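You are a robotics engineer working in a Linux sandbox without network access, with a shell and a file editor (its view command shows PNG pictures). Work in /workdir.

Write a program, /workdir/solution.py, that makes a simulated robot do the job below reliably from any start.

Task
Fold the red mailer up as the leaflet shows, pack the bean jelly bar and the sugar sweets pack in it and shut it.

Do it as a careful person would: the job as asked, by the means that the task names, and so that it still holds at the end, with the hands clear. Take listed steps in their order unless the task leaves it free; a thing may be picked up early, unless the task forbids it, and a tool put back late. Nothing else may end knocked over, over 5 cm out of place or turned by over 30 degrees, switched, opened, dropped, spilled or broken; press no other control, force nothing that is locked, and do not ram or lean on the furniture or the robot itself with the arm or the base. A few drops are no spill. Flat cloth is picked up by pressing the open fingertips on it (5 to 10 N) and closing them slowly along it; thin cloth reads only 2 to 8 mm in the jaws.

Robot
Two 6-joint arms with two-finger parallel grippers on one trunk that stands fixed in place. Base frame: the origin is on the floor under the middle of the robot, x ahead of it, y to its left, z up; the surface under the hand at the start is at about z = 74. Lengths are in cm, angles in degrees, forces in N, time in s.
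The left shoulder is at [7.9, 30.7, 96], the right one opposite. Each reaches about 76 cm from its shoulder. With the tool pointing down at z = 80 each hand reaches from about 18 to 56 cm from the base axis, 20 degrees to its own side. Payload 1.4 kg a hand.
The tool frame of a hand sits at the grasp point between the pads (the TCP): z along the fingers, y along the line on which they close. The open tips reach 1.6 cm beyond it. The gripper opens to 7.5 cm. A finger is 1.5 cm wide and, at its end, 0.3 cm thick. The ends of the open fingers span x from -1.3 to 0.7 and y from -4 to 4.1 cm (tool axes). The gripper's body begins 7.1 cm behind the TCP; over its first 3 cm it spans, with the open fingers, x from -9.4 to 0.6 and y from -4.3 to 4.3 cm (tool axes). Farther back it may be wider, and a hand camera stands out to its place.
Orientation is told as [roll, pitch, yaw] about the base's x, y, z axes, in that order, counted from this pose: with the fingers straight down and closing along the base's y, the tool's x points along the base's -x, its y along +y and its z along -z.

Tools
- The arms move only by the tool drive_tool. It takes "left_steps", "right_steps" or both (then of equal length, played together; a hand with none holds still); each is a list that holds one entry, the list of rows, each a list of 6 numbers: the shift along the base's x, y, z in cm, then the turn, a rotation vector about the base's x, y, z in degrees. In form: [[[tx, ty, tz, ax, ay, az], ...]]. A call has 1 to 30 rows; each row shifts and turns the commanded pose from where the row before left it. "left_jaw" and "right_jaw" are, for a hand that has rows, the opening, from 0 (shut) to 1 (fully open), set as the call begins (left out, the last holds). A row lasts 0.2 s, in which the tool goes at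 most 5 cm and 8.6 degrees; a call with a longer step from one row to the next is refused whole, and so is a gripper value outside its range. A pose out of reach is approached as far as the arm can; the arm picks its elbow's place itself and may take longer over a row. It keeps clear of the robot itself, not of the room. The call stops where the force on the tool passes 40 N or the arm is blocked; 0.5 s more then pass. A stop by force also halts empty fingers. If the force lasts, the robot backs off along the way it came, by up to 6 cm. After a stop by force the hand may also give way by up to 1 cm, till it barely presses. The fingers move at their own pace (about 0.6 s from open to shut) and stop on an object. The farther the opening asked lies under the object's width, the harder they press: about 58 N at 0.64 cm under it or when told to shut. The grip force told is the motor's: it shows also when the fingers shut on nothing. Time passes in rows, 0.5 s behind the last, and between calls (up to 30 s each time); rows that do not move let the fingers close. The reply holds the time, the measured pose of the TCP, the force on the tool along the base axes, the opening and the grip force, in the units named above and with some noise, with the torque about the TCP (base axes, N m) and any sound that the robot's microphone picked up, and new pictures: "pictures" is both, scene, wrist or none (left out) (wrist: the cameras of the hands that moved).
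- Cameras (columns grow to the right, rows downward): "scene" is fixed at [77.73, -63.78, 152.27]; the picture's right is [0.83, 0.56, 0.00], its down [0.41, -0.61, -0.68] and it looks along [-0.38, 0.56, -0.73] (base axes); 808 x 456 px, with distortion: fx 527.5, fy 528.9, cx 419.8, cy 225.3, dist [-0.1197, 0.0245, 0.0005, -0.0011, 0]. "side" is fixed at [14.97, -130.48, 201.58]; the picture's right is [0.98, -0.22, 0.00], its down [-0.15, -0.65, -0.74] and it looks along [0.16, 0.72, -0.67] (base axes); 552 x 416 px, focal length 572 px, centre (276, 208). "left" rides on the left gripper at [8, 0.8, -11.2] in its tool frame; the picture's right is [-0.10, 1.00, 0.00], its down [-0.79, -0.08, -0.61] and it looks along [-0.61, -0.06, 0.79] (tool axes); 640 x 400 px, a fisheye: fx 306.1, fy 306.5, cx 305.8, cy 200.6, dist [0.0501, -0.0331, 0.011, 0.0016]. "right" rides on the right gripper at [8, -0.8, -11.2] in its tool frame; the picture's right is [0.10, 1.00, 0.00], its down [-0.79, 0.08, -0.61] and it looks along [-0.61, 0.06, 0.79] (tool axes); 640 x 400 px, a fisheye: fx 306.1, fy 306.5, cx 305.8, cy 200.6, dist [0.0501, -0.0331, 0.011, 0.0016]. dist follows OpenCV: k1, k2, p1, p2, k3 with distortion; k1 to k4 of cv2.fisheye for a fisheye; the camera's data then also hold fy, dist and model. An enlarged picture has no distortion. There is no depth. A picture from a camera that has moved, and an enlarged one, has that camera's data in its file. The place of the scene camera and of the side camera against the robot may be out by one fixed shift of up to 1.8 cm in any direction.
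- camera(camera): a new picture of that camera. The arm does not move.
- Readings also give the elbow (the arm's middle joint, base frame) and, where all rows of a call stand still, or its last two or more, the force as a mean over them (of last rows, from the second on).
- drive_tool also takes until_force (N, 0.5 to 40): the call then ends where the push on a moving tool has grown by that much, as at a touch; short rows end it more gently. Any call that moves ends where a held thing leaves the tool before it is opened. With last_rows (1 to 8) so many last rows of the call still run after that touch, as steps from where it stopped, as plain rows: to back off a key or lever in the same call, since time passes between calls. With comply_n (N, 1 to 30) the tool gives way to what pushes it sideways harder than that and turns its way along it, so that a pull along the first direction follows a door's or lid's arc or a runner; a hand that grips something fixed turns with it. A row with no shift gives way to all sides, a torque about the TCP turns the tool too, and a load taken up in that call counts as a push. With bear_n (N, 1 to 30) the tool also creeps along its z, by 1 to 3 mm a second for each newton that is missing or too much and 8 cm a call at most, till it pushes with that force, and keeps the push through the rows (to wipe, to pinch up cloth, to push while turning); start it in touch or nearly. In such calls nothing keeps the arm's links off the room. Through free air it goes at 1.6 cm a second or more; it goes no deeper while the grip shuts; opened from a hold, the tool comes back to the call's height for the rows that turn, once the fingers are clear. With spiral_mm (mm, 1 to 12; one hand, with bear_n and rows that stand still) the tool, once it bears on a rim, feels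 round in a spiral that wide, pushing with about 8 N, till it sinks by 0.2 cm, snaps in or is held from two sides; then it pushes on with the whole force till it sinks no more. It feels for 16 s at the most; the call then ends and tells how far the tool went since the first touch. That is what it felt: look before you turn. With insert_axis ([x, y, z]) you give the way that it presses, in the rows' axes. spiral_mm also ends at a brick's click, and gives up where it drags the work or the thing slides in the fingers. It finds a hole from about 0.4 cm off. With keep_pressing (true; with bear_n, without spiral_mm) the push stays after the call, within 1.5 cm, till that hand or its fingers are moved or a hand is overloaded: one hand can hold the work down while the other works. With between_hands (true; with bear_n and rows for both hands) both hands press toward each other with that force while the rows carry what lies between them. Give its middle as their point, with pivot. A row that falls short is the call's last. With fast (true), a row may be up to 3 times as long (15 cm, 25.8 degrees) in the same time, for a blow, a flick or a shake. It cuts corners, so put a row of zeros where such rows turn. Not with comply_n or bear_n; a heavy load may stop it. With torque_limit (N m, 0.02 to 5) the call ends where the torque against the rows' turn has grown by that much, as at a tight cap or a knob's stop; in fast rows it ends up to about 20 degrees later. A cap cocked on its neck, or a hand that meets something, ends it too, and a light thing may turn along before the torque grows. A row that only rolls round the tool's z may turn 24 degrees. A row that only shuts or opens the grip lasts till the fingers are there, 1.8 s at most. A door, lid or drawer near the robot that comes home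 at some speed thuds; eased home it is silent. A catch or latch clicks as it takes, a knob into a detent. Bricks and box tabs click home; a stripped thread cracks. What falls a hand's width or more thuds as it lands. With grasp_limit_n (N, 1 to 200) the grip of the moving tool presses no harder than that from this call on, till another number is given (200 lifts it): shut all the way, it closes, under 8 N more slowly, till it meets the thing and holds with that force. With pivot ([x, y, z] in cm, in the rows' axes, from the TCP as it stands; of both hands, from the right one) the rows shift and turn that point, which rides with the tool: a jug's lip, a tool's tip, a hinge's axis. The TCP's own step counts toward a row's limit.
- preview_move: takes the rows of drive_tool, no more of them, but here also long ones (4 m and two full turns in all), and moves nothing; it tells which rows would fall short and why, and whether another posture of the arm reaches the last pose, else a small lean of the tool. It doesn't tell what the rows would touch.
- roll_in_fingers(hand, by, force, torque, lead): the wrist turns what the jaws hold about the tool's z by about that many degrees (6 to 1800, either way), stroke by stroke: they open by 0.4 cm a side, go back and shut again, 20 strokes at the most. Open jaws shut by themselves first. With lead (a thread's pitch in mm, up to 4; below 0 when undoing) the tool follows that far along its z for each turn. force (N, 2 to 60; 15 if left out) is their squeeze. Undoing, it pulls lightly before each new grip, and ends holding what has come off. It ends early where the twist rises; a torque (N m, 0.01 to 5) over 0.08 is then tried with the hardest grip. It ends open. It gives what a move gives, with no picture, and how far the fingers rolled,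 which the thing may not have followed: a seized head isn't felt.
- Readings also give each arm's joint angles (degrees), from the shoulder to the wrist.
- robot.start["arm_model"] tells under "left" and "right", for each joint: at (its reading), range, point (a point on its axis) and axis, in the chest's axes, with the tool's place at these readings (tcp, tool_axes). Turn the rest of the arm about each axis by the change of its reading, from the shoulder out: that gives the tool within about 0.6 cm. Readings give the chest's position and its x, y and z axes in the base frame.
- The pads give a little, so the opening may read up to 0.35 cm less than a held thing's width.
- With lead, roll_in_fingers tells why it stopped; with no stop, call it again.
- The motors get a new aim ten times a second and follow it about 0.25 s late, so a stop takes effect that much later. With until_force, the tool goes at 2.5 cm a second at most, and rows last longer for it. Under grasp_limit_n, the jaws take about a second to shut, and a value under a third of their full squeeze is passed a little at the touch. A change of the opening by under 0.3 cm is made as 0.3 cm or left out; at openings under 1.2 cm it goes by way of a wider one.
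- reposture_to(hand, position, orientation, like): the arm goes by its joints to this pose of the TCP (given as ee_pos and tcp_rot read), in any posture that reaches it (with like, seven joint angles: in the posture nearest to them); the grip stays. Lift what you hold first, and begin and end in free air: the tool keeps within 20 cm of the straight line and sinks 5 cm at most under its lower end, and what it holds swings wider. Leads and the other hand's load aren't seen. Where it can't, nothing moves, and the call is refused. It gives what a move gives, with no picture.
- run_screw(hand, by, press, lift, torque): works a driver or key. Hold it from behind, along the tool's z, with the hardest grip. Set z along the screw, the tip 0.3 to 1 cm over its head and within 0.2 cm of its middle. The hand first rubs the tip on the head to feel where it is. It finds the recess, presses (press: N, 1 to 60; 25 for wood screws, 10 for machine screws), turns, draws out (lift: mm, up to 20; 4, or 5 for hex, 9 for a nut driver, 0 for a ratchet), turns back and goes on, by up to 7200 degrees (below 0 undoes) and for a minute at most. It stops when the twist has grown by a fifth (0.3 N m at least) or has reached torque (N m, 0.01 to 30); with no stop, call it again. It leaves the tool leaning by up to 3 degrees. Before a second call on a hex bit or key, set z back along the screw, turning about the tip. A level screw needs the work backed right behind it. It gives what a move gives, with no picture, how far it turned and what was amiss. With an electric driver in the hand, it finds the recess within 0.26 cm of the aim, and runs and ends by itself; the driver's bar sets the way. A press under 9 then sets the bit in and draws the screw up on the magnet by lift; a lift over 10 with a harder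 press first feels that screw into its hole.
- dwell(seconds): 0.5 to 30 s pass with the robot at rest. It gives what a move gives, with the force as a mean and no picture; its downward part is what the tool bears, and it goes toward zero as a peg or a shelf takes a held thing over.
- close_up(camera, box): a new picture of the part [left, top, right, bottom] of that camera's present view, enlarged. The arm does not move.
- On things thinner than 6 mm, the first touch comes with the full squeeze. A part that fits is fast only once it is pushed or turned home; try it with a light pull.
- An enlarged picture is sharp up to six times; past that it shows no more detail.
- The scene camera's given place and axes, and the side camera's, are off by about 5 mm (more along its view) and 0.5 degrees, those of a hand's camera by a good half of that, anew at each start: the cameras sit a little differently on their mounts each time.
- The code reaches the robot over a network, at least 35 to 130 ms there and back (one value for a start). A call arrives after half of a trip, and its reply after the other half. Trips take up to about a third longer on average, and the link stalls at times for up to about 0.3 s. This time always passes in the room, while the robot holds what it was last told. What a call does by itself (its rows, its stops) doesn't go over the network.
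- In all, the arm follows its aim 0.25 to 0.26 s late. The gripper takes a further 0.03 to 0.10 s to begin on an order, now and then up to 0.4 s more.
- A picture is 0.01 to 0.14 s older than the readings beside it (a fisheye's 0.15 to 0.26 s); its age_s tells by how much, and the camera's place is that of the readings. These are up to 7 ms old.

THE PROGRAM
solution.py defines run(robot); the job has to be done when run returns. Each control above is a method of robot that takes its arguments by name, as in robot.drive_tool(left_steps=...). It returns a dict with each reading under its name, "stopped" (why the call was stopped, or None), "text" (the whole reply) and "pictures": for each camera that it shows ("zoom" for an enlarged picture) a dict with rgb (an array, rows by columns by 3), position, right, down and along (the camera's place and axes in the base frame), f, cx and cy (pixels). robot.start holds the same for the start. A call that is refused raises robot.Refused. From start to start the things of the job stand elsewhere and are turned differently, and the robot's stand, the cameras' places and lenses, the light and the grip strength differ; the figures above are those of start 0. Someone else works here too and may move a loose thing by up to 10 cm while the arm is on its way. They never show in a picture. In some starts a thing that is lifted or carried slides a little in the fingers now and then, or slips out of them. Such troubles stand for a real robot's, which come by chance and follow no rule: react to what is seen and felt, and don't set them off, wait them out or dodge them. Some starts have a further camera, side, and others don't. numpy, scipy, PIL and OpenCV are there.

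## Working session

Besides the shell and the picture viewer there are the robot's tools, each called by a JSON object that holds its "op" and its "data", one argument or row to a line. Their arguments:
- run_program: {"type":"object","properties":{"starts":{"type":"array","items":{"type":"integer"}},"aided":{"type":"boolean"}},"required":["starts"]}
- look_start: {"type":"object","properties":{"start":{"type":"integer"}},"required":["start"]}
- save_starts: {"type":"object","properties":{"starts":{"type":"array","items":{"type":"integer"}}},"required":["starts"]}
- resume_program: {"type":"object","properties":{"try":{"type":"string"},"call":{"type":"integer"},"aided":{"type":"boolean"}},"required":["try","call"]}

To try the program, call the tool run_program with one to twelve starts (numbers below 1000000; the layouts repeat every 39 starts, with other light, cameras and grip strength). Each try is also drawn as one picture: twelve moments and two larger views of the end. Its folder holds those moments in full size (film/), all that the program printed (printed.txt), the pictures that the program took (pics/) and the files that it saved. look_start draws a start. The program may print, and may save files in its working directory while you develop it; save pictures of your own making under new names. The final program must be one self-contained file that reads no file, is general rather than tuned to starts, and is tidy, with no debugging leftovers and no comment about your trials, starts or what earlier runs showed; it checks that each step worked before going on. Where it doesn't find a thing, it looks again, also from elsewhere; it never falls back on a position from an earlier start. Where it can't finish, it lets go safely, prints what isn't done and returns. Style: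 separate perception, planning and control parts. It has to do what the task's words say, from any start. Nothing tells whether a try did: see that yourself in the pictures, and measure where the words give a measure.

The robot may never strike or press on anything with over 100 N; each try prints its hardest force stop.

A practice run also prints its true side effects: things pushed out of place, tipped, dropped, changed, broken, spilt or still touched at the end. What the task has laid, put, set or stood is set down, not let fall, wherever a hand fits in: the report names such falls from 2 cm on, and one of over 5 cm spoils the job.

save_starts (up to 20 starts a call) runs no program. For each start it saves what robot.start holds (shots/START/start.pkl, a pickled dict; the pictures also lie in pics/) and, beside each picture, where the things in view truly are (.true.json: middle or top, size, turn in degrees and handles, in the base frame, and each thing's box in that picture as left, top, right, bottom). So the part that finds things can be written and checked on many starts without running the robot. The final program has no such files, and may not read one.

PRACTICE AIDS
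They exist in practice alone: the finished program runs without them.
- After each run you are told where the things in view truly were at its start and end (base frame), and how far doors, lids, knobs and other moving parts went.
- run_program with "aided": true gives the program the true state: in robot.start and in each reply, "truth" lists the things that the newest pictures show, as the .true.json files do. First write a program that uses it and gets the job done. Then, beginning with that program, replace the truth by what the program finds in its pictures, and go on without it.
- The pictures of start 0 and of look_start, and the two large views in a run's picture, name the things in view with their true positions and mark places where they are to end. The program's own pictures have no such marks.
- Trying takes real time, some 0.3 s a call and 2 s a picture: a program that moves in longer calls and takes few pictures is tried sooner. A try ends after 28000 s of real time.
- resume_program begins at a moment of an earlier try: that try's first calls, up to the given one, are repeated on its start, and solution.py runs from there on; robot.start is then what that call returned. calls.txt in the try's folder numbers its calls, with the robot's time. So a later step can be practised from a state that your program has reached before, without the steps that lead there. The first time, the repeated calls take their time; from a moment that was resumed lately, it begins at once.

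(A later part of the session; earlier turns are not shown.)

```bash
cd /workdir/dev; cat f_plan.py g_hands.py
```

```text
# ----------------------------------------------------------------------------
# Planning: goals and routes. They are written for the right hand in the
# mailer's frame and mirrored for the left one. Moments are in N cm.
# ----------------------------------------------------------------------------
WANTED_ROOM = 2.5
OPENING = 7.5
GRASP = vec(0.0, 0.0, 0.0)
BALL, BALL_RADIUS = vec(0.0, 0.0, 1.15), 0.45
NOTHING = (0.0, 0.0, 0.0)
FRONTWARD = (0.0, -1.0, 0.0)
SPRING_BACK = 21.0
CREASE_SET = (0.0, 20.0, 34.0, 100.0, 170.0), (0.0, 5.0, 14.0, 54.0, 90.0)
YIELD = {"front": 44.0, "back": 44.0, "lid": 40.0, "tuck": 38.0, "side": 22.0, "wing": 13.0, "ear": 12.0}
OTHER = {"left": "right", "right": "left"}
TAG = {"left": "L", "right": "R"}

TURNING_SPOT, PIVOT, TURNING_ROOM = vec(36.5, 0.0, TABLE + CARD), vec(0.0, 5.7, CARD), 63.5
BLANK_POSE = on_table(37.5, -5.0, 55.0)
LOWERING_POSE = on_table(33.0, -9.0, 35.0)
BENDING_POSE = on_table(36.0, 0.0, -55.0)
TRAY_POSE = on_table(39.0, 0.0, 0.0)
SHUTTING_POSE = on_table(39.0, -2.0, 30.0)


class Goal:
    """A true pose of the tool, and the force and moment that a point of the tool is to give there."""

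    def __init__(self, pose, force=NOTHING, point=TIP, moment=NOTHING):
        self.pose, self.point = pose, point
        self.force, self.moment = np.asarray(force, float), np.asarray(moment, float)

    def shifted(self, shift):
        return Goal(frame(None, shift) @ self.pose, point=self.point)

    def raised(self, height):
        return self.shifted(height * EZ)

    def drawn_back(self, distance):
        return self.shifted(-distance * self.pose[:3, 2])

    def giving(self, force=NOTHING, moment=NOTHING, point=None):
        return Goal(self.pose, force, self.point if point is None else point, moment)

    def from_behind(self, distance):
        return [self.drawn_back(distance), self]


class Stage:
    """The frame of the mailer or of one of its panels, with x towards one hand's own side."""

    def __init__(self, pose, side):
        self.sign = -MIRROR[side]
        self.axes, self.origin = pose[:3, :3] * [self.sign, 1.0, 1.0], pose[:3, 3]

    def goal(self, place, along, camera, point=TIP, force=NOTHING):
        """The goal that brings a point of the tool to a place, with its fingers and its camera in given directions."""
        R = tool_axes(self.axes @ along, self.axes @ camera)
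        point = point * [1.0, self.sign, 1.0]
        return Goal(frame(R, self.origin + self.axes @ place - R @ point), self.axes @ force, point)


def hovering(side, place, yaw, lean=0.0, towards=0.0):
    """The left hand at a place, turned, and with its fingers leaning towards a heading; mirrored for the right."""
    m = MIRROR[side]
    R = rotvec(lean * vec(sind(m * towards), -cosd(m * towards), 0.0)) @ rotvec(m * yaw * EZ) @ TOOL_DOWN
    return Goal(frame(R, vec(*place) * (1.0, m, 1.0)))


def parked(side):
    return hovering(side, (30.0, 32.0, 97.0), -50.0, 22.0, -60.0)


def tuning_views(side):
    return [hovering(side, *view) for view in (
        ((28, 14, 90), -30), ((35, 8, 87), -100, 20, -90), ((42, 10, 88), -75, 35, -10),
        ((38, 2, 86), 20, 30, -60), ((30, 5, 85), 30, 10, 60), ((30, 20, 86), -40, 25, -120))]


def lookouts(side):
    return [hovering(side, *view) for view in (
        ((46, 36, 100), 10, 25, 10), ((48, 22, 102), -10, 30, 0), ((33, 44, 98), 20), ((38, 16, 104), -20))]


class Room:
    """What one arm has to keep clear of: the table, the mailer, other things, the trunk and the other arm."""

    def __init__(self, estimate, side, gap, other, obstacles):
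        self.side, self.gap, self.other, self.obstacles = side, gap, other, obstacles
        self.estimate, self.frames = estimate, estimate.frames()

    def at(self, tool):
        balls = robot_balls(self.side, tool, self.gap)
        return min(card_gap(balls, self.frames, PANELS), trunk_gap(balls), ball_gap(balls, self.other) / 2,
                   np.min(balls[:, 2] - balls[:, 3]) - TABLE, self.estimate.joints_for(self.side, tool)[1] / 2 + 1.0,
                   *(box_gap(balls, low, high) for low, high in self.obstacles))

    def shortfall(self, poses, worst):
        """By how much a way along joint paths comes nearer to things than is wanted, or than its ends are."""
        q = [backward(self.side, pose)[0] for pose in poses]
        path = [forward(self.side, a + (b - a) * s)[0] for a, b in zip(q, q[1:])
                for s in np.linspace(0, 1, 3 + int(np.abs(b - a).max() / 5))]
        ends = [(self.at(pose), pose[:3, 3]) for pose in (poses[0], poses[-1])]
        short = 0.0
        for tool in path:
            wanted = min(WANTED_ROOM, *(room + 0.25 * np.linalg.norm(tool[:3, 3] - p) for room, p in ends))
            short = max(short, wanted - self.at(tool))
            if short >= worst:
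                break
        return short

    def way(self, start, goal):
        random = np.random.default_rng(0)
        best, least = [], self.shortfall([start, goal.pose], np.inf)
        for attempt in range(150):
            if least < 0.2 + 0.005 * attempt:
                break
            shares = [random.uniform(0.2, 0.8)] if attempt % 3 == 0 else random.uniform((0, 0.6), (0.4, 1))
            vias = []
            for share in shares:
                via = blend(blend(start, goal.pose, share), parked(self.side).pose, random.uniform(0, 1) ** 2)
                shift = random.normal((0.0, MIRROR[self.side], 1.5), 1.0) * (1.5 + attempt / 40)
                vias.append(frame(None, shift) @ via)
            short = self.shortfall([start, *vias, goal.pose], least)
            if short < least:
                best, least = vias, short
        return [Goal(via) for via in best] + [goal]


def slack_of(estimate, side, goals):
    """The degrees that the joints have to spare at some goals; less where the hand comes near the trunk."""
    return min(min(estimate.joints_for(side, goal.pose)[1], 4.0 * trunk_gap(robot_balls(side, goal.pose, OPENING)))
               for goal in goals)


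def pose_error(pose, target):
    """How far, and by how many degrees, a pose on the table is off a target."""
    return np.linalg.norm(pose[:2, 3] - target[:2, 3]), abs(wrap(heading(pose[:3, 0]) - heading(target[:3, 0])))


# -- the things to pack
def nearer_hand(pose):
    return "left" if pose[1, 3] > 0.0 else "right"


def in_the_way(item, pose, blank):
    """Whether an item lies where the blank is going to be drawn, turned and folded."""
    points = item.outline(pose)
    if np.min(np.hypot(points[:, 0] - 38.5, points[:, 1])) < 32.0:
        return True
    centres = drag_centres(blank)
    return any(np.min(beyond_panel(name, apply(inverse(blank), points - centre + centres[0]))) < 2.0
               for centre in centres for name in NAMES)


def spot_aside(item, side, blank):
    """A place for an item, lengthwise before a shoulder and clear of the blank."""
    spots = [flat_pose(x, y * MIRROR[side], TABLE, 180.0 * (side == "right"))
             for y in (39.0, 43.0, 47.0) for x in (44.0, 49.0, 39.0)]
    return next((spot for spot in spots if not in_the_way(item, spot, blank)), spots[-2])


def item_grip(pose, side, lean):
    return Stage(pose, side).goal((0.0, 0.0, 0.45), (-lean, 0.0, -1.0), EX)


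def best_grip(estimate, side, pose, most):
    """The item's pose, or its pose turned end for end, and the lean at which it is reached best; None if too far."""
    grips = [(turned, lean) for turned in (pose, nudged(pose, 0.0, 0.0, 180.0)) for lean in np.arange(0.0, most, 0.15)]
    slacks = [slack_of(estimate, side, item_grip(turned, side, lean).from_behind(5.0)) for turned, lean in grips]
    best = max(range(len(grips)), key=lambda k: min(slacks[k], 12.0) - grips[k][1])
    return grips[best] if slacks[best] > 5.0 else None


def rake_route(estimate, side, item, pose):
    """The open fingertips set down behind an item that is too far to grip, and draw it nearer."""
    centre, across = pose[:3, 3], pose[:3, 1]
    inward = across * np.sign(across @ (ARM_ROOT[side] - centre))
    routes = []
    for lean in (0.3, 0.5, 0.7, 0.9, 1.1):
        R = tool_axes(-lean * inward - EZ, inward)
        behind = centre - inward * (item.size[1] / 2 + 1.3 + 1.6 * lean) + 0.7 * EZ
        goal = Goal(frame(R, behind - R @ TIP))
        routes.append([goal.shifted(4.0 * EZ + 2.0 * inward), goal.raised(2.0), goal,
                       goal.shifted(10.0 * inward).giving(1.5 * inward), goal.shifted(9.0 * inward),
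                       goal.shifted(9.0 * inward + 5.0 * EZ)])
    return max(routes, key=lambda route: min(slack_of(estimate, side, route), 8.0))


def bed_in_tray(pose, item):
    """Where an item is laid. The bar goes under the upright lid, so its hand leans forward."""
    y, tilt = (3.5, 22.0) if item is BAR else (-1.6, 4.0)
    return pose @ frame(None, (0.0, y, CARD)) @ turn_about(vec(0.0, -item.size[1] / 2, 0.0), EX * tilt)


def packing_route(pose, side, item, lean):
    """Low beside the tray, up, over its side wall, and down to just above the item's bed."""
    goal, stage = item_grip(bed_in_tray(pose, item), side, lean), Stage(pose, side)
    forward_by = 2.5 if item is BAR else 0.5
    return [goal.shifted(stage.axes @ (x, -forward_by, z)) for x, z in ((22.0, 1.5), (21.0, 7.6), (0.0, 7.6))] + [
        goal.raised(0.6)]


# -- the flat blank
def drag_centres(pose):
    """The way of the blank's pivot to the turning spot; it first comes nearer, away from what stands behind it."""
    start = apply(pose, PIVOT)
    nearer = start - EX * np.clip(apply(pose, OUTLINE)[:, 0].max() - TURNING_ROOM, 0.0, 20.0)
    return [*np.linspace(start, nearer, 3, endpoint=False), *np.linspace(nearer, TURNING_SPOT, 6)]


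def drag_stroke(pose):
    """Places of the blank's pivot and turns about it for the next stroke towards its working pose."""
    start, end = apply(pose, PIVOT), apply(BLANK_POSE, PIVOT)
    turn = wrap(heading(BLANK_POSE[:3, 0]) - heading(pose[:3, 0]))
    turn += np.clip(turn, -5.0, 5.0)
    shares = np.linspace(0.0, 1.0, 9)
    if abs(turn) > 25.0 and np.linalg.norm(start - TURNING_SPOT) > 3.0:
        return drag_centres(pose), 0.0 * shares
    if abs(turn) > 62.0:
        return list(np.linspace(start, TURNING_SPOT, 9)), np.sign(turn) * 60.0 * (shares - 0.5)
    return [start + (end - start) * max(2.0 * s - 1.0, 0.0) for s in shares], turn * (shares - 0.5)


def drag_route(estimate, side, centres, turns):
    """Shut fingertips press on the blank, as far from its pivot as there is card, and take it along."""
    arms = [MIRROR[side] * (rotvec(EZ * turn) @ EY) for turn in turns]
    radii = np.arange(19.0, 5.0, -1.0)
    flat = apply(inverse(estimate.pose), centres[0] + np.outer(radii, arms[0]))
    radius = radii[np.argmax(np.min([beyond_panel(name, flat) for name in NAMES], axis=0) < -1.3)]
    spots = [centre + radius * arm for centre, arm in zip(centres, arms)]
    pulls = [3.2 * unit(b - a) for a, b in zip(spots, spots[1:])]
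    routes = []
    for lean in (0.3, 0.5, 0.7):
        goals = [Stage(flat_pose(*spot, -90.0), side).goal(NOTHING, (-lean, lean - 0.2, -1.0), (0.8, -0.6, 0.0))
                 for spot in spots]
        routes.append([goals[0], goals[0].giving(-5.0 * EZ)]
                      + [goal.giving(pull - 5.0 * EZ) for goal, pull in zip(goals, pulls[:1] + pulls)])
    return max(routes, key=lambda route: min(slack_of(estimate, side, route), 10.0))


# -- creases
def set_after(angle):
    """The angle that a crease springs back to from a bend."""
    return float(np.interp(angle, *CREASE_SET))


def strain(angle, rest):
    """The share of its yield moment that a crease gives at an angle."""
    bend = max(float(np.interp(rest, *CREASE_SET[::-1])), rest + 20.0)
    return float(np.clip((angle - rest) / (bend - rest), 0.0, 1.0))


def named(side, name):
    """The true name of a panel that the right hand's plans name so."""
    return name[:-1] + {"L": "R", "R": "L"}[name[-1]] if side == "left" and name[-1] in "LR" else name


def own_frames(side, angles, **changes):
    """The panels in the mailer's frame as the right hand's plans see them."""
    return panel_frames(np.eye(4), {**{named(side, name): angle for name, angle in angles.items()}, **changes})


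class Flap:
    """A flap that is taken up by its free edge with the outer pad of the open hand."""

    def __init__(self, stage, hinge, outward, length, strength, camera, gap):
        self.stage, self.hinge, self.outward, self.camera = stage, vec(*hinge), outward, camera
        self.length, self.load, self.gap = length, strength / length, gap

    def goal(self, angle, lean, depth=0.0, inward=0.0, upward=0.0, short=0.0):
        """The tip on the edge, or on the face at a depth from the edge."""
        along = -sind(lean) * self.outward - cosd(lean) * EZ
        place = self.hinge + (self.length - depth) * (cosd(angle) * self.outward + sind(angle) * EZ)
        pad = TIP + EY * self.gap / 2 * np.sign(np.cross(along, self.camera) @ self.outward)
        return self.stage.goal(place + short * self.outward, along, self.camera, pad,
                               upward * EZ - inward * self.outward)

    def bent(self, angle, rest):
        return self.load * np.clip((angle - rest) / SPRING_BACK, 0.0, 1.0) + 0.3

    def pushed(self, angle, lean, depth, across, along):
        """A goal with forces across the flap and along it towards its crease."""
        return self.goal(angle, lean, depth, along * cosd(angle) + across * sind(angle),
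                         across * cosd(angle) - along * sind(angle))

    def catch(self, squeeze, lean):
        """Press on the table and slide against the flat edge."""
        return [self.goal(0, lean, 0, 0, -6, 1.2), self.goal(0, lean, 0, 2, -6), self.goal(0, lean, 0, squeeze + 1, -5)]

    def lift(self, squeeze, lean, top):
        """Take the edge up by friction, pushing along the card all the way."""
        return [self.pushed(a, lean, 0, self.bent(a, 0.0), squeeze * np.interp(a, (30.0, 60.0), (1.0, 0.5)))
                for a in np.linspace(0.0, top, 8)]

    def wedge(self):
        """The hand leans far out and slides its tip along the table, in under the raised edge."""
        start = self.goal(0.5, 45.0, -2.0)
        return [start.raised(4.0), start.raised(0.7), start.giving(-2.0 * EZ), self.goal(0.5, 45.0, -1.5, 1.5, -2.0),
                self.goal(0.5, 45.0, 3.0, 2.5, -1.5)]

    def leaned_on(self, angle, load=1.0):
        """The tip on the flap's face; past upright it pushes so that the card does not slide on the table."""
        along = 2.5 * min(1.0, np.tan(np.radians(165.0 - max(angle, 120.0)))) * np.interp(angle, (90.0, 120.0), (0.0, 1.0))
        depth = np.interp(angle, (90.0, 140.0), (3.0, 2.2))
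        return self.pushed(angle, np.interp(angle, (90.0, 120.0), (45.0, 42.0)), depth, 2.6 * load, along * load)


class Push:
    """The shut fingertips take a flap round its crease, pressing on a spot of its outer face."""

    def __init__(self, hinge, spot, strength, keys, touched=None):
< truncated lines 314-381 >
... frame(None, 0.4 * EZ) @ LOWERING_POSE
    route = [front_grip(blend(lifted, lowered, s), side, *within_reach(floor + (52.0 - floor) * s, front))
             for s in (0.0, 0.25, 0.5, 0.75, 1.0)]
    return route + [front_grip(LOWERING_POSE, side, 52.0 * (1.0 - s), max(10.0 + 80.0 * s, front), 1.0)
                    for s in (0.1, 0.25, 0.5, 0.75, 1.0)]


def sliding_route(start, end, side, front, load):
    return [front_grip(blend(start, end, s), side, 0.0, front, load) for s in (0.25, 0.5, 0.75, 1.0)]


# -- side walls
def side_flap(pose, side):
    return Flap(Stage(pose, side), (HALF_WIDTH, -1.0, 0.0), EX, INNER_END - HALF_WIDTH, YIELD["side"], FRONTWARD, 3.6)


def curling_route(pose, side):
    """From the lifted edge the pad bends the inner wall up a little more, then lets it down."""
    pad = TIP - EY * side_flap(pose, side).gap / 2
    return [Stage(pose, side).goal((x, -1.0, z), (-sind(lean), 0.0, -cosd(lean)), FRONTWARD, pad, force)
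            for x, z, lean, force in ((22.0, 5.2, 18.0, (-5.5, 0.0, -2.5)), (20.8, 5.8, 24.0, (-4.5, 0.0, -3.0)),
                                      (23.0, 4.5, 30.0, NOTHING), (25.3, 2.5, 35.0, NOTHING))]


def under_side(pose, side, x, z, force=NOTHING):
    """The outer fingertip at a place under the side flap, the hand leaning far out."""
    return Stage(pose, side).goal((x, -1.0, z), (-1.15, 0.15, -1.0), FRONTWARD, TIP - EY * OPENING / 2, force)


def raise_side(pose, side, outer, load):
    flap = panel_frames(np.eye(4), {"outerR": outer, "rimR": 28.0})
    x, _, z = apply(flap["innerR"], (INNER_X + 1.4, 0.0, 0.0))
    return under_side(pose, side, x, z, 2.8 * load * flap["outerR"][:3, 2])


def roll_over(pose, side, outer, rim, inner, reach, lean, force=NOTHING, gap=OPENING):
    """The inner fingertip turns the inner wall over while the other finger comes to back the outer wall."""
    frames = panel_frames(np.eye(4), {"outerR": outer, "rimR": rim, "innerR": inner})
    spot = apply(frames["innerR"], (INNER_X + reach, -1.0, 0.0))
    thickness = np.interp(outer + rim + inner, (150.0, 200.0), (0.3, 0.0))
    corner = 0.5 * np.interp(outer + rim + inner, (100.0, 150.0, 210.0, 260.0), (0.0, 1.0, 1.0, 0.0))
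    point = TIP + vec(corner, gap / 2 + thickness, 0.0)
    return Stage(pose, side).goal(spot, (-sind(lean), 0.55, -cosd(lean)), FRONTWARD, point, force)


def rolling_route(pose, side, outer, rim, inner):
    """The side is pushed upright, then its inner wall is bent level over the tray."""
    route = [roll_over(pose, side, max(a, outer), rim + b, inner + b / 3, 4.3, lean, (-push, 0.0, 0.0))
             for a, b, lean, push in ((0, 0, 45, 0.5), (60, 4, 45, 1.0), (75, 6, 45, 1.2), (85, 8, 40, 1.2))]
    return route + [roll_over(pose, side, a, max(b, rim + 8.0), max(c, inner + 3.0), 2.6, lean, force)
                    for a, b, c, lean, force in ((86, 0, 0, 30, (-1.3, 0.0, -1.5)), (90, 45, 11, 15, (-1.5, 0.0, -4.0)),
                                                 (90, 68, 13, 5, (-1.0, 0.0, -4.5)))]


def straddle(pose, side, z, gap=0.9, down=0.0):
    """The fingers on both sides of a side wall, the outer one along its face, with their tips at a height."""
    place = (HALF_WIDTH + CARD / 2 - gap / 2, -0.3, z)
    return Stage(pose, side).goal(place, (0.0, 0.55, -1.0), FRONTWARD, TIP + 0.5 * EX, -down * EZ)


# -- the lid
WING_PUSH = Push("wingR", (13.7, 19.6), YIELD["wing"],
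                 [(-15, -2.0, -0.05, -47), (80, -1.5, 0.3, -27), (168, -0.3, 1.67, -41)])
TUCK_PUSH = Push("tuck", (1.0, TUCK_Y + 3.5), YIELD["tuck"], [(30, -0.25, 0.4, 35), (108, -0.37, 1.2, 70)])
PINCH = 4.7


def tuck_grip(pose, side, angles, load=0.0, **changes):
    """The grip on the tuck flap. Under load it bends the flap's crease and bears down through the lid."""
    tuck = panel_frames(pose, {**angles, **changes})["tuck"]
    goal = Stage(tuck, side).goal((3.0, TUCK_END - 2.0, CARD / 2), (-0.6, -1.0, 0.0), EX, GRASP)
    crease = apply(inverse(goal.pose) @ tuck, (0.0, TUCK_Y, CARD / 2))
    return goal.giving(pose[:3, :3] @ vec(0.0, 1.2, -4.0) * load, 30.0 * load * pose[:3, 0], crease)


def tuck_force(flap, tuck, reach, tuck_moment, lid_moment):
    """The force on a spot of the tuck flap that loads its crease and the lid's as told."""
    across, lid = tuck_moment / reach, TUCK_Y - LID_Y
    along = (lid_moment - across * (reach + lid * cosd(tuck))) / (lid * sind(tuck))
    return across * flap[:3, 2] + along * flap[:3, 1]


def on_tuck_face(pose, side, angles, lid, tuck, lid_load):
    """The shut fingertips on the tuck flap draw the lid down."""
    flap = panel_frames(pose, {**angles, "lid": lid, "tuck": tuck})["tuck"]
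    force = tuck_force(flap, tuck, 3.5, YIELD["tuck"] * strain(tuck, angles["tuck"]), lid_load * YIELD["lid"])
    return TUCK_PUSH.goal(pose, side, {**angles, "lid": lid}, tuck).giving(force)


def on_tuck_edge(pose, side, angles, lid, tuck, load):
    """The flank of the shut fingers on the tuck flap's edge bends it and leaves the lid as it is."""
    flap = own_frames(side, angles, lid=lid, tuck=tuck)["tuck"]
    return Stage(pose, side).goal(apply(flap, (-2.0, TUCK_END, 0.0)), (-0.25, -0.05, -1.0), EX, vec(0.0, -0.55, 0.1),
                                  tuck_force(flap, tuck, TUCK_END - TUCK_Y, 26.0 * load, 0.0))


def pinch_tuck(pose, side, angles, lid, tuck, load):
    """The lower fingertip holds the tuck flap in, with the upper one over the lid."""
    flap, lean = own_frames(side, angles, lid=lid, tuck=tuck)["tuck"], max(lid, 56.0) - 31.0
    force = tuck_force(flap, tuck, 4.0, 26.0 * load, max(lid - angles["lid"], 0.0))
    return Stage(pose, side).goal(apply(flap, (-2.0, TUCK_Y + 4.0, 0.0)), (-0.08, sind(lean), -cosd(lean)), EX,
                                  TIP + EY * PINCH / 2, force)


def on_lid(pose, side, angles, lid, y, down):
    """The upper fingertip presses the lid home while the lower one swings out over the front wall."""
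    lean = np.interp(lid, (70.0, 80.0, 90.0), (39.0, 16.0, 4.0))
    return Stage(pose, side).goal(apply(own_frames(side, angles, lid=lid)["lid"], (-2.0, y, 0.0)),
                                  (-0.08, sind(lean), -cosd(lean)), EX, TIP - EY * PINCH / 2,
                                  (0.0, 1.5 * (lid < 80), -down))


# ----------------------------------------------------------------------------
# Control: moves to true poses, with a lead for the force to push with and for the joints' friction
# ----------------------------------------------------------------------------
JOINT_FRICTION = vec(0.2, 0.65, 0.3, 0.35, 0.35, 0.3)


class Mishap(Exception):
    """A move went wrong; its step may be tried again."""


class GiveUp(Exception):
    """A step cannot be done."""


def row_between(a, b):
    return np.r_[b[:3, 3] - a[:3, 3], turn_of(b[:3, :3] @ a[:3, :3].T)]


class Hands:
    def __init__(self, robot, estimate):
        self.robot, self.estimate, self.reply = robot, estimate, robot.start
        self.sent, self.rest, self.lead, self.slip = {}, {}, {}, {}
        self.clicks = 0
        for side in SIDES:
            self.anchor(side)

    def anchor(self, side):
        self.sent[side] = read_pose(self.reply, side)
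        self.rest[side] = backward(side, self.sent[side])[0]
        self.lead[side], self.slip[side] = np.zeros(6), np.zeros(6)

    def joints(self, side):
        return backward(side, read_pose(self.reply, side))[0]

    def pose(self, side):
        return self.estimate.tool(side, self.joints(side))

    def aim(self, side):
        return self.estimate.tool(side, self.rest[side])

    def gap(self, side):
        return self.reply[side + "_finger_gap"]

    def balls(self, side):
        return robot_balls(side, self.pose(side), self.gap(side))

    def move(self, routes, step=1.0, jaws=None, by_joints=False, hold=0, **options):
        """Move each hand through its goals, all in step, by so many cm a row."""
        routes = {side: route if isinstance(route, list) else [route] for side, route in routes.items()}
        states = {side: [(self.rest[side], self.lead[side], self.slip[side])] for side in routes}
        for leg in zip(*routes.values()):
            ways = {side: self.way(side, states[side][-1], goal, by_joints) for side, goal in zip(routes, leg)}
            count = max(self.rows_needed(side, way, step) for side, way in ways.items())
            for side, way in ways.items():
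                for k in range(count):
                    q, lead = way((k + 1) / count)
                    before, _, slip = states[side][-1]
                    states[side].append((q, lead, np.clip(slip + 2.0 * (q - before), -JOINT_FRICTION, JOINT_FRICTION)))
        self.send({side: rows[1:] + rows[-1:] * hold for side, rows in states.items()}, jaws or {}, options)

    def way(self, side, state, goal, by_joints):
        q0, lead0, _ = state
        q1 = self.estimate.joints_for(side, goal.pose)[0]
        lead1 = joint_lead(side, q1, goal.force, goal.point, goal.moment)
        start = self.estimate.tool(side, q0)

        def at(s):
            q = q0 + (q1 - q0) * s if by_joints else self.estimate.joints_for(side, blend(start, goal.pose, s))[0]
            return q, lead0 + (lead1 - lead0) * s
        return at

    @staticmethod
    def rows_needed(side, way, step):
        poses = [forward(side, sum(way(s)))[0] for s in np.linspace(0, 1, 7)]
        rows = np.array([row_between(a, b) for a, b in zip(poses, poses[1:])])
        turn = min(6.5, 4.0 * step)
        need = max(np.linalg.norm(rows[:, :3], axis=1).max() / step, np.linalg.norm(rows[:, 3:], axis=1).max() / turn)
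        return max(1, int(np.ceil(6 * need - 0.01)))

    def send(self, states, jaws, options):
        poses = {side: [forward(side, sum(state))[0] for state in rows] for side, rows in states.items()}
        total = len(next(iter(states.values())))
        for begin in range(0, total, 30):
            end = min(begin + 30, total)
            call = dict(options)
            for side in states:
                chain = [self.sent[side]] + poses[side][begin:end]
                call[side + "_steps"] = [[row_between(a, b).tolist() for a, b in zip(chain, chain[1:])]]
                if side in jaws:
                    call[side + "_jaw"] = float(np.clip(jaws[side] / OPENING, 0.0, 1.0))
                self.sent[side] = chain[-1]
                self.rest[side], self.lead[side], self.slip[side] = states[side][end - 1]
            self.reply = self.robot.drive_tool(**call)
            self.clicks += "click" in self.reply["text"]
            trouble = self.reply["stopped"] or ("out of reach" in self.reply["text"] and "out of reach")
            if trouble:
                for side in states:
                    self.anchor(side)
                if self.reply["stopped"] and len(states) == 1:
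                    self.bear_again(OTHER[next(iter(states))])
                raise Mishap(trouble)

    def bear_again(self, side):
        """A stop takes the lead off the resting hand too; give it back."""
        rest, lead, slip = self.rest[side], self.lead[side], self.slip[side]
        self.anchor(side)
        if np.any(lead):
            start = self.rest[side]
            self.send({side: [(start + (rest - start) * s, lead * s, slip * s) for s in np.linspace(0.2, 1.0, 5)]}, {}, {})

    def give(self, side, point):
        """How far a point of the tool moves for a newton of lead along each axis."""
        q = self.joints(side)
        here = apply(forward(side, q)[0], point)
        return np.column_stack([apply(forward(side, q + joint_lead(side, q, axis, point))[0], point) - here
                                for axis in np.eye(3)])

    def miss(self, side, goal):
        return apply(goal.pose, goal.point) - apply(self.pose(side), goal.point)

    def behind(self, side, goal):
        """The newtons that a push lacks, told by how far its point trails the goal."""
        way = unit(goal.force)
        return float(way @ self.miss(side, goal) / (way @ self.give(side, goal.point) @ way))

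    def push(self, side, route, spare):
        """Push through goals one at a time, mending the planned force by up to some newtons as the card answers."""
        extra = 0.0
        for goal in route:
            extra = float(np.clip(extra, -np.linalg.norm(goal.force), spare))
            self.move({side: goal.giving(goal.force + extra * unit(goal.force))})
            extra += 0.6 * self.behind(side, goal)

    def steer(self, side, route, spare):
        """Go through goals one at a time, mending the planned force in any direction to keep the point on them."""
        extra = np.zeros(3)
        for goal in route:
            extra = unit(extra) * min(np.linalg.norm(extra), spare)
            self.move({side: goal.giving(goal.force + extra)}, 0.8, hold=1)
            extra = extra + 0.6 * np.linalg.solve(self.give(side, goal.point), self.miss(side, goal))

    def travel(self, side, goal, gap=None, obstacles=()):
        """Go through free air to a goal, round whatever is in the way."""
        gap = self.gap(side) if gap is None else gap
        room = Room(self.estimate, side, max(gap, self.gap(side)), self.balls(OTHER[side]), obstacles)
        self.move({side: room.way(self.aim(side), goal)}, 4.0, {side: gap}, by_joints=True, hold=1)

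    def carry(self, side, goal):
        """Go in a straight line, turning the way that the joints allow."""
        start, end = self.rest[side], self.estimate.joints_for(side, goal.pose)[0]
        route = [Goal(frame(self.estimate.tool(side, start + (end - start) * s)[:3, :3],
                            blend(self.aim(side), goal.pose, s)[:3, 3])) for s in (0.25, 0.5, 0.75)]
        self.move({side: route + [goal]}, 2.5, hold=1)

    def wait(self, sides, rows=2, jaws=None, **options):
        states = {side: [(self.rest[side], self.lead[side], self.slip[side])] * rows for side in sides}
        self.send(states, jaws or {}, options)

    def dwell(self, seconds):
        for begun in range(0, seconds, 30):
            self.reply = self.robot.dwell(seconds=min(30, seconds - begun))

    def grip(self, side, force, rows=3):
        self.wait([side], rows, {side: 0.0}, grasp_limit_n=force)

    def open(self, side, gap):
        self.wait([side], 3, {side: gap}, grasp_limit_n=200)

    def ease(self, side):
        """Take the lead off a hand and return where it stands."""
        here = Goal(self.pose(side))
        self.move({side: here})
        return here

    def settle(self, *sides, tries=2):
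        """Take out what friction or a load has left of the way."""
        for _ in range(tries):
            off = [side for side in sides
                   if np.linalg.norm(apply(self.pose(side), TIP) - apply(self.aim(side), TIP)) > 0.15]
            if not off:
                return
            for side in off:
                self.slip[side] = self.slip[side] + np.clip(self.rest[side] - self.joints(side), -1.0, 1.0)
            self.wait(off)
```

```bash
cd /workdir/dev; sed -n 208,290p f_plan.py; cat h_eyes.py
```

```text
    start = apply(pose, PIVOT)
    nearer = start - EX * np.clip(apply(pose, OUTLINE)[:, 0].max() - TURNING_ROOM, 0.0, 20.0)
    return [*np.linspace(start, nearer, 3, endpoint=False), *np.linspace(nearer, TURNING_SPOT, 6)]


def drag_stroke(pose):
    """Places of the blank's pivot and turns about it for the next stroke towards its working pose."""
    start, end = apply(pose, PIVOT), apply(BLANK_POSE, PIVOT)
    turn = wrap(heading(BLANK_POSE[:3, 0]) - heading(pose[:3, 0]))
    turn += np.clip(turn, -5.0, 5.0)
    shares = np.linspace(0.0, 1.0, 9)
    if abs(turn) > 25.0 and np.linalg.norm(start - TURNING_SPOT) > 3.0:
        return drag_centres(pose), 0.0 * shares
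    if abs(turn) > 62.0:
        return list(np.linspace(start, TURNING_SPOT, 9)), np.sign(turn) * 60.0 * (shares - 0.5)
    return [start + (end - start) * max(2.0 * s - 1.0, 0.0) for s in shares], turn * (shares - 0.5)


def drag_route(estimate, side, centres, turns):
    """Shut fingertips press on the blank, as far from its pivot as there is card, and take it along."""
    arms = [MIRROR[side] * (rotvec(EZ * turn) @ EY) for turn in turns]
    radii = np.arange(19.0, 5.0, -1.0)
    flat = apply(inverse(estimate.pose), centres[0] + np.outer(radii, arms[0]))
    radius = radii[np.argmax(np.min([beyond_panel(name, flat) for name in NAMES], axis=0) < -1.3)]
    spots = [centre + radius * arm for centre, arm in zip(centres, arms)]
    pulls = [3.2 * unit(b - a) for a, b in zip(spots, spots[1:])]
    routes = []
    for lean in (0.3, 0.5, 0.7):
        goals = [Stage(flat_pose(*spot, -90.0), side).goal(NOTHING, (-lean, lean - 0.2, -1.0), (0.8, -0.6, 0.0))
                 for spot in spots]
        routes.append([goals[0], goals[0].giving(-5.0 * EZ)]
                      + [goal.giving(pull - 5.0 * EZ) for goal, pull in zip(goals, pulls[:1] + pulls)])
    return max(routes, key=lambda route: min(slack_of(estimate, side, route), 10.0))


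# -- creases
def set_after(angle):
    """The angle that a crease springs back to from a bend."""
    return float(np.interp(angle, *CREASE_SET))


def strain(angle, rest):
    """The share of its yield moment that a crease gives at an angle."""
    bend = max(float(np.interp(rest, *CREASE_SET[::-1])), rest + 20.0)
    return float(np.clip((angle - rest) / (bend - rest), 0.0, 1.0))


def named(side, name):
    """The true name of a panel that the right hand's plans name so."""
    return name[:-1] + {"L": "R", "R": "L"}[name[-1]] if side == "left" and name[-1] in "LR" else name


def own_frames(side, angles, **changes):
    """The panels in the mailer's frame as the right hand's plans see them."""
    return panel_frames(np.eye(4), {**{named(side, name): angle for name, angle in angles.items()}, **changes})


class Flap:
    """A flap that is taken up by its free edge with the outer pad of the open hand."""

    def __init__(self, stage, hinge, outward, length, strength, camera, gap):
        self.stage, self.hinge, self.outward, self.camera = stage, vec(*hinge), outward, camera
        self.length, self.load, self.gap = length, strength / length, gap

    def goal(self, angle, lean, depth=0.0, inward=0.0, upward=0.0, short=0.0):
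        """The tip on the edge, or on the face at a depth from the edge."""
        along = -sind(lean) * self.outward - cosd(lean) * EZ
        place = self.hinge + (self.length - depth) * (cosd(angle) * self.outward + sind(angle) * EZ)
        pad = TIP + EY * self.gap / 2 * np.sign(np.cross(along, self.camera) @ self.outward)
        return self.stage.goal(place + short * self.outward, along, self.camera, pad,
                               upward * EZ - inward * self.outward)

    def bent(self, angle, rest):
        return self.load * np.clip((angle - rest) / SPRING_BACK, 0.0, 1.0) + 0.3

    def pushed(self, angle, lean, depth, across, along):
        """A goal with forces across the flap and along it towards its crease."""
        return self.goal(angle, lean, depth, along * cosd(angle) + across * sind(angle),
                         across * cosd(angle) - along * sind(angle))

    def catch(self, squeeze, lean):
        """Press on the table and slide against the flat edge."""
        return [self.goal(0, lean, 0, 0, -6, 1.2), self.goal(0, lean, 0, 2, -6), self.goal(0, lean, 0, squeeze + 1, -5)]


# ----------------------------------------------------------------------------
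# Looking: takes the pictures and keeps the estimate and the items' places up to date
# ----------------------------------------------------------------------------
LIKE_ENOUGH = 0.66


class Eyes:
    def __init__(self, robot, hands, estimate):
        self.robot, self.hands, self.estimate = robot, hands, estimate
        self.fixed = {name: Picture(data) for name, data in robot.start["pictures"].items() if name not in SIDES}
        self.places, self.locked = {}, {"floor"}

    def view(self, camera):
        return View(camera, self.robot.camera(camera=camera)["pictures"][camera], self.hands.reply)

    def enlarged(self, camera):
        """The part of a fixed camera's view that the mailer is in."""
        picture = self.fixed[camera]
        points = placed(self.estimate.frames(), RING_PANEL, RING_POINT)[0]
        pixels = picture.project(np.vstack([points + 6.0 * way for way in (EX, EY, EZ, -EX, -EY)]))
        size = vec(picture.width, picture.height)
        span = size * min(1.0, np.max(np.ptp(pixels, axis=0) / size))
        low = np.clip((pixels.min(0) + pixels.max(0) - span) / 2, 0.0, size - span)
        reply = self.robot.close_up(camera=camera, box=[int(value) for value in (*low, *(low + span))])
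        return View(camera, reply["pictures"]["zoom"], self.hands.reply)

    def update(self, views, silhouettes, starts):
        """Fit the estimate from the best of some steps, or leave it as it is if the result does not match."""
        estimate = self.estimate
        before = estimate.pose, estimate.angles, estimate.tune, estimate.cov
        (step, _), start = max(((silhouettes.climb(start, estimate.doubts()), start) for start in starts),
                               key=lambda climb: climb[0][1])
        estimate.pose, estimate.angles = estimate.moved(start)
        if estimate.fit(views, step - start) > 0.35 and Silhouettes(estimate, views).misfit() < 0.25:
            return True
        estimate.pose, estimate.angles, estimate.tune, estimate.cov = before
        return False

    def look(self, *sides, **rival):
        """See how the mailer stands. Rival angles are tried as well as the expected ones."""
        views = [self.enlarged(camera) for camera in self.fixed] + [self.view(side) for side in sides]
        loose = [name not in self.locked for name in NAMES] & (self.estimate.doubts()[3:] < 2.0)
        self.estimate.loosen(np.r_[0.6, 0.6, 2.0, 1.5 * loose])
        change = np.r_[0.0, 0.0, 0.0, [rival.get(name, angle) - angle for name, angle in self.estimate.angles.items()]]
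        starts = [0.0 * change] + [change] * bool(rival)
        if not self.update(views, Silhouettes(self.estimate, views), starts):
            self.search((12.0, 12.0), 45.0)

    def search(self, reach, turn):
        """Seek the mailer with all cameras, so far from where it is thought to be."""
        views = [self.view(camera) for camera in (*self.fixed, *SIDES)]
        self.estimate.expect_at(self.estimate.pose, 2.0, 8.0)
        silhouettes = Silhouettes(self.estimate, views)
        if not self.update(views, silhouettes, [silhouettes.search(reach, turn)]):
            raise Mishap("the mailer is not seen")

    def tune(self, side):
        """Learn an arm's errors from its camera's view of the resting blank."""
        self.estimate.fit([self.view(side)], 0.0 * GRAIN, 9)

    def find(self, item, cameras, centre=(48.0, 0.0), reach=54.0, level=TABLE):
        """The item's pose as the first of some cameras that sees it tells, or None."""
        for camera in cameras:
            likeness, pose = find_item(item, self.estimate, self.view(camera), centre, reach, level)
            if likeness > LIKE_ENOUGH:
                self.places[item] = pose
                return pose
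        return None
```

```bash
cd /workdir/dev; sed -n 1,340p i_job.py
```

```text
# ----------------------------------------------------------------------------
# The job: each step is tried until the pictures show that it has worked
# ----------------------------------------------------------------------------
class Crew:
    """What the steps share: coming to the work, holding it, leaving it and trying again."""

    def __init__(self, robot):
        self.estimate = Estimate()
        self.hands = Hands(robot, self.estimate)
        self.eyes = Eyes(robot, self.hands, self.estimate)
        self.holder, self.holding, self.way_out = None, None, None

    @property
    def pose(self):
        return self.estimate.pose

    def angle(self, name, side="right"):
        return self.estimate.angles[named(side, name)]

    def expect(self, side, doubt, **angles):
        self.estimate.expect(doubt, **{named(side, name): angle for name, angle in angles.items()})

    def persist(self, what, act, done, tries=3):
        """Act, with the number of the try, until done."""
        for count in range(tries):
            if done():
                return
            try:
                act(count)
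            except Mishap:
                self.back_off()
                self.estimate.loosen(np.r_[1.5, 1.5, 5.0, [12.0 * (name not in self.eyes.locked) for name in NAMES]])
                self.eyes.look(*SIDES)
        if not done():
            raise GiveUp(what)

    def travel(self, side, goal, gap=None):
        boxes = [(item.outline(pose).min(0), item.outline(pose).max(0) + item.size[2] * EZ)
                 for item, pose in self.eyes.places.items()]
        self.hands.travel(side, goal, gap, boxes)

    def park(self, *sides):
        for side in sides:
            if np.linalg.norm(self.hands.miss(side, parked(side))) > 3.0:
                self.travel(side, parked(side))

    def come_to(self, side, gap, plan):
        """Go to the first goal of a plan, look, and follow the plan as it then stands."""
        for _ in range(3):
            self.travel(side, plan()[0], gap)
            self.eyes.look(side)
            if np.linalg.norm(self.hands.miss(side, plan()[0])) < 2.0:
                break
        self.hands.move({side: plan()}, 2.0, hold=1)
        self.hands.settle(side)

    def leave(self, side, gap=None, shift=None):
        """Let go, draw the hand back (or shift it in the mailer's frame) and park it."""
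        here = Goal(self.hands.aim(side))
        self.hands.move({side: here})
        if gap:
            self.hands.open(side, gap)
        clear = here.raised(0.0 if gap else 0.7)
        away = clear.drawn_back(6.0) if shift is None else clear.shifted(Stage(self.pose, side).axes @ shift)
        self.hands.move({side: [clear, away]}, 2.0)
        self.park(side)

    def release(self):
        if self.holder:
            side, self.holder, self.holding = self.holder, None, None
            self.leave(side, **self.way_out)

    def free_hands(self):
        self.park(*(side for side in SIDES if side != self.holder))
        self.release()

    def back_off(self):
        """Get both hands clear, from wherever they were stopped."""
        for side in sorted(SIDES, key=lambda side: side == self.holder):
            if np.linalg.norm(self.hands.miss(side, parked(side))) > 3.0:
                try:
                    self.hands.ease(side)
                    self.leave(side, min(OPENING, self.hands.gap(side) + 2.0) if self.hands.gap(side) > 0.1 else None)
                except Mishap:
                    self.hands.ease(side)
        self.holder = self.holding = None

    def begin_hold(self, side, how, **way_out):
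        """Whether a hand has yet to take up a hold; if so, both hands are freed for it."""
        if self.holding == (side, how):
            return False
        self.free_hands()
        self.holder, self.holding, self.way_out = side, (side, how), way_out
        return True

    def press(self, side, place, force=22.0, **way_out):
        if self.begin_hold(side, place, **way_out):
            self.come_to(side, 0.0, lambda: place(self.pose, side).raised(0.7).from_behind(5.0))
            goal = place(self.pose, side)
            self.hands.move({side: [goal, goal.giving(-force * EZ)]}, 0.8, hold=1)

    def grip_card(self, side, plan):
        self.come_to(side, 5.5, lambda: plan().from_behind(5.0))
        self.hands.grip(side, 58)
        if not 0.08 < self.hands.gap(side) < 0.6:
            raise Mishap("the card is not in the fingers")

    def fold(self, side, push, top, stand_off, stride, seconds=0):
        """Push a flap round to an angle and let it spring back."""
        def goal(angle, load=0.0):
            return push.goal(self.pose, side, self.estimate.angles, angle, load)

        self.come_to(side, 0.0, lambda: goal(self.angle(push.hinge, side) - 15.0).from_behind(stand_off))
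        rest = self.angle(push.hinge, side)
        route = [goal(a, 0.02 + 0.8 * strain(a, rest)) for a in np.linspace(rest, top, 2 + int((top - rest) / stride))]
        self.hands.push(side, route + route[-1:], 3.0)
        self.hands.dwell(seconds)
        end = max(set_after(top), rest + 8.0)
        self.hands.move({side: [goal(a, 0.6 * strain(a, end)) for a in np.linspace(top, end - 20.0, 7)[1:]]}, 1.5, hold=1)
        self.hands.move({side: Goal(self.hands.aim(side)).drawn_back(6.0)}, 2.0, hold=1)
        self.expect(side, 8.0, **{push.hinge: end})
        self.eyes.look(side, **{named(side, push.hinge): rest})


class Job(Crew):
    # -- getting ready
    def survey(self):
        try:
            self.eyes.search((16.0, 28.0), 180.0)
        except Mishap:
            self.park(*SIDES)
            self.eyes.search((20.0, 36.0), 180.0)
        self.tune_arms(slice(0, 6))

    def tune_arms(self, views):
        self.park(*SIDES)
        for side in SIDES:
            for goal in tuning_views(side)[views]:
                self.hands.move({side: goal}, 4.0, by_joints=True, hold=2)
                self.eyes.tune(side)
            self.park(side)

    def locate(self, item):
        """Find an item near where it was, else anywhere, else from other places."""
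        known = self.eyes.places.get(item)
        if known is not None and self.eyes.find(item, (nearer_hand(known), *self.eyes.fixed), known[:2, 3], 12.0) is not None:
            return
        if self.eyes.find(item, (*self.eyes.fixed, *SIDES)) is not None:
            return
        for views in zip(*(lookouts(side) for side in SIDES)):
            for side, goal in zip(SIDES, views):
                self.travel(side, goal, OPENING)
                found = self.eyes.find(item, (side, *self.eyes.fixed))
                self.park(side)
                if found is not None:
                    return
        raise GiveUp("find the " + item.name)

    def handy(self, item):
        pose = self.eyes.places[item]
        return best_grip(self.estimate, nearer_hand(pose), pose, 0.5) is not None

    def take(self, item, most):
        """Grip an item, leaning by no more than so much, and lift it a little; returns the hand and its lean."""
        side, places = nearer_hand(self.eyes.places[item]), self.eyes.places
        for _ in range(6):
            seen = places[item]
            grip = best_grip(self.estimate, side, seen, most)
            if grip is None:
                route = rake_route(self.estimate, side, item, seen)
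                self.travel(side, route[0], OPENING)
            else:
                self.travel(side, item_grip(grip[0], side, grip[1]).drawn_back(5.0), OPENING)
            self.locate(item)
            shift, turn = pose_error(places[item], seen)
            if shift > 1.5 or turn > 10.0:
                continue
            if grip is None:
                self.hands.move({side: rake_route(self.estimate, side, item, places[item])}, 1.5, hold=1)
                self.locate(item)
                continue
            goal = item_grip(places[item] @ inverse(seen) @ grip[0], side, grip[1])
            self.hands.move({side: goal.from_behind(3.5)}, 1.5, hold=1)
            if self.hands.miss(side, goal)[2] < -0.6:
                raise Mishap("a finger stands on the " + item.name)
            self.hands.settle(side)
            self.hands.grip(side, 5, rows=6)
            self.hands.move({side: goal.raised(1.5)})
            self.check_held(side, item)
            return side, grip[1]
        raise Mishap("the " + item.name + " is not reached")

    def check_held(self, side, item):
        if abs(self.hands.gap(side) - item.size[1]) > 0.5:
            raise Mishap("the " + item.name + " is not in the fingers")

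    def set_down(self, side, item, goal, gap):
        self.hands.settle(side)
        self.check_held(side, item)
        self.hands.move({side: goal.giving(-EZ)}, 0.5, hold=1)
        self.hands.open(side, gap)

    def set_aside(self, item):
        try:
            side, lean = self.take(item, 0.8)
            spot = spot_aside(item, side, self.pose)
            goal = item_grip(spot, side, lean)
            self.hands.carry(side, goal.raised(1.5))
            self.set_down(side, item, goal, OPENING)
            self.eyes.places[item] = spot
            self.hands.move({side: goal.drawn_back(6.0)}, 2.0, hold=1)
        except Mishap:
            self.back_off()
        self.locate(item)
        self.park(*SIDES)

    def clear_table(self):
        for item in (BAR, PACK):
            self.locate(item)
        for item in (BAR, PACK):
            self.persist("set the " + item.name + " aside", lambda _: self.set_aside(item),
                         lambda: self.handy(item) and not in_the_way(item, self.eyes.places[item], self.pose), 4)

    def drag(self, _):
        """One stroke with the fingertips of both hands on the flat blank."""
        def plan():
            stroke = drag_stroke(self.pose)
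            return stroke, {side: drag_route(self.estimate, side, *stroke) for side in SIDES}

        for _ in range(3):
            routes = plan()[1]
            self.hands.move({side: routes[side][0].raised(8.0) for side in SIDES}, 4.0, dict.fromkeys(SIDES, 0.0),
                            by_joints=True, hold=1)
            self.eyes.look(*SIDES)
            (centres, turns), routes = plan()
            if all(np.linalg.norm(self.hands.miss(side, routes[side][0].raised(8.0))) < 3.0 for side in SIDES):
                break
        self.hands.move({side: [routes[side][0].raised(z) for z in (6.0, 0.7)] for side in SIDES}, 2.0, hold=1)
        self.hands.settle(*SIDES)
        self.hands.move(routes, 1.2, hold=2)
        ends = {side: Goal(self.hands.pose(side)) for side in SIDES}
        self.hands.move({side: [end.giving(-5.0 * EZ), end, end.raised(8.0)] for side, end in ends.items()}, 2.0, hold=1)
        turn = turns[-1] - turns[0]
        turned = turn_about(centres[0], EZ * (turn - np.clip(0.5 * turn, -5.0, 5.0)))
        self.estimate.expect_at(frame(None, centres[-1] - centres[0]) @ turned @ self.pose, 1.5, 6.0)
        self.eyes.look(*SIDES)

    def line_up(self):
        def there():
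            shift, turn = pose_error(self.pose, BLANK_POSE)
            return shift < 1.8 and turn < 5.0

        if not there():
            self.free_hands()
            self.persist("turn the blank", self.drag, there, 16)
            self.tune_arms(slice(1, 5))

    # -- front and back walls
    def front_edge_height(self):
        return apply(self.estimate.frames()["front"], (0.0, -LID_Y, 0.0))[2] - TABLE

    def raise_floor(self, count):
        """With the back wall held down, take the floor up by the front edge and bend it far over."""
        side, hands = "right", self.hands
        if self.front_edge_height() < 2.5:
            self.line_up()
        self.press("left", hold_on_back_wall, shift=(5.0, 5.0, 2.6))
        self.eyes.locked.discard("floor")
        if self.front_edge_height() < 0.6 + 0.4 * count:
            squeeze = min(6.8 + 0.7 * count, 8.5)
            self.come_to(side, OPENING,
                         lambda: [floor_flap(self.pose, side).catch(squeeze, 8.0)[0].raised(z) for z in (9.0, 0.7)])
            flap = floor_flap(self.pose, side)
            hands.move({side: flap.catch(squeeze, 8.0)}, 0.5, hold=1)
            hands.move({side: flap.lift(squeeze, 8.0, 33.0)}, 0.8, hold=1)
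            hands.move({side: [flap.goal(24.0, 8.0, inward=4.0), flap.goal(16.0, 8.0, short=2.5)]}, hold=1)
            self.expect(side, 3.0, floor=4.0)
            self.expect(side, 7.0, front=6.0)
        self.come_to(side, OPENING, lambda: floor_flap(self.pose, side, self.angle("front")).wedge()[:2])
        if self.front_edge_height() < 0.6:
            return
        flap = floor_flap(self.pose, side, self.angle("front") + 8.0)
        hands.move({side: flap.wedge()[2:]}, 0.8, hold=1)
        self.expect(side, 25.0, floor=60.0)
        hands.move({side: [flap.leaned_on(a, min(1.0, a / 20.0)) for a in np.linspace(10.0, 120.0, 12)]}, 1.2, hold=2)
        self.expect(side, 25.0, floor=120.0)
        self.release()
        hands.move({side: [flap.leaned_on(a) for a in (128.0, 136.0, 144.0, 150.0)]}, 1.2, hold=4)
        hands.dwell(90)
        hands.move({side: [flap.leaned_on(a, strain(a, 92.0)) for a in np.arange(140.0, 75.0, -10.0)]}, 1.5, hold=1)
        self.expect(side, 10.0, floor=82.0)
        self.leave(side, shift=(0.0, -2.0, 5.0))
        self.eyes.look(*SIDES, floor=20.0)

    def raise_front(self, _):
        """Bring the floor down again by the front wall, which raises the back one, and bend the front wall far in."""
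        side, hands = "right", self.hands
        self.grip_card(side, lambda: front_grip(self.pose, side, *within_reach(self.angle("floor"), self.angle("front"))))
        route, start = [], self.pose
        if self.angle("floor") > 20.0:
            route, start = lowering_route(self.pose, side, self.angle("floor"), self.angle("front")), LOWERING_POSE
        hands.move({side: route + sliding_route(start, BENDING_POSE, side, 90.0, 1.0)}, 1.3, hold=1)
        self.estimate.expect_at(BENDING_POSE, 1.5, 4.0)
        self.expect(side, 0.1, floor=0.0)
        self.expect(side, 8.0, front=85.0, back=61.0, lid=8.0)
        self.eyes.locked.add("floor")
        hands.move({side: [front_grip(BENDING_POSE, side, -1.0, a, 1.0) for a in (105.0, 120.0, 132.0, 143.0)]},
                   1.2, hold=3)
        hands.dwell(120)
        hands.move({side: [front_grip(BENDING_POSE, side, 0.0, a, strain(a, 85.0)) for a in (125.0, 110.0, 95.0)]}, 1.5)
        self.slide_home(side, BENDING_POSE, 88.0)

    def slide_home(self, side, start, front):
        route = sliding_route(start, TRAY_POSE, side, front, 0.15) + [front_grip(TRAY_POSE, side, 0.0, front)]
        self.hands.move({side: route}, 1.5, hold=2)
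        self.estimate.expect_at(TRAY_POSE, 1.0, 3.0)
        self.leave(side, 3.0)
        self.eyes.look(*SIDES)

    def recentre(self):
        """Take the mailer back to its place by its front wall, if it has wandered."""
        shift, turn = pose_error(self.pose, TRAY_POSE)
        if shift > 3.5 or turn > 8.0:
            self.free_hands()
            side = "left" if self.pose[1, 3] > 4.0 else "right"
            self.grip_card(side, lambda: front_grip(self.pose, side, 0.0, self.angle("front")))
            self.slide_home(side, self.pose, self.angle("front"))

    def fold_walls(self):
        self.persist("bend the back crease", self.raise_floor, lambda: self.angle("floor") > 62.0, 5)
        self.persist("bend the front crease", self.raise_front,
                     lambda: self.angle("floor") < 5.0 and self.angle("front") > 65.0 and self.angle("back") > 35.0)

    # -- ears
    def hold_floor(self, side):
        self.recentre()
        self.press(side, hold_on_floor)
```

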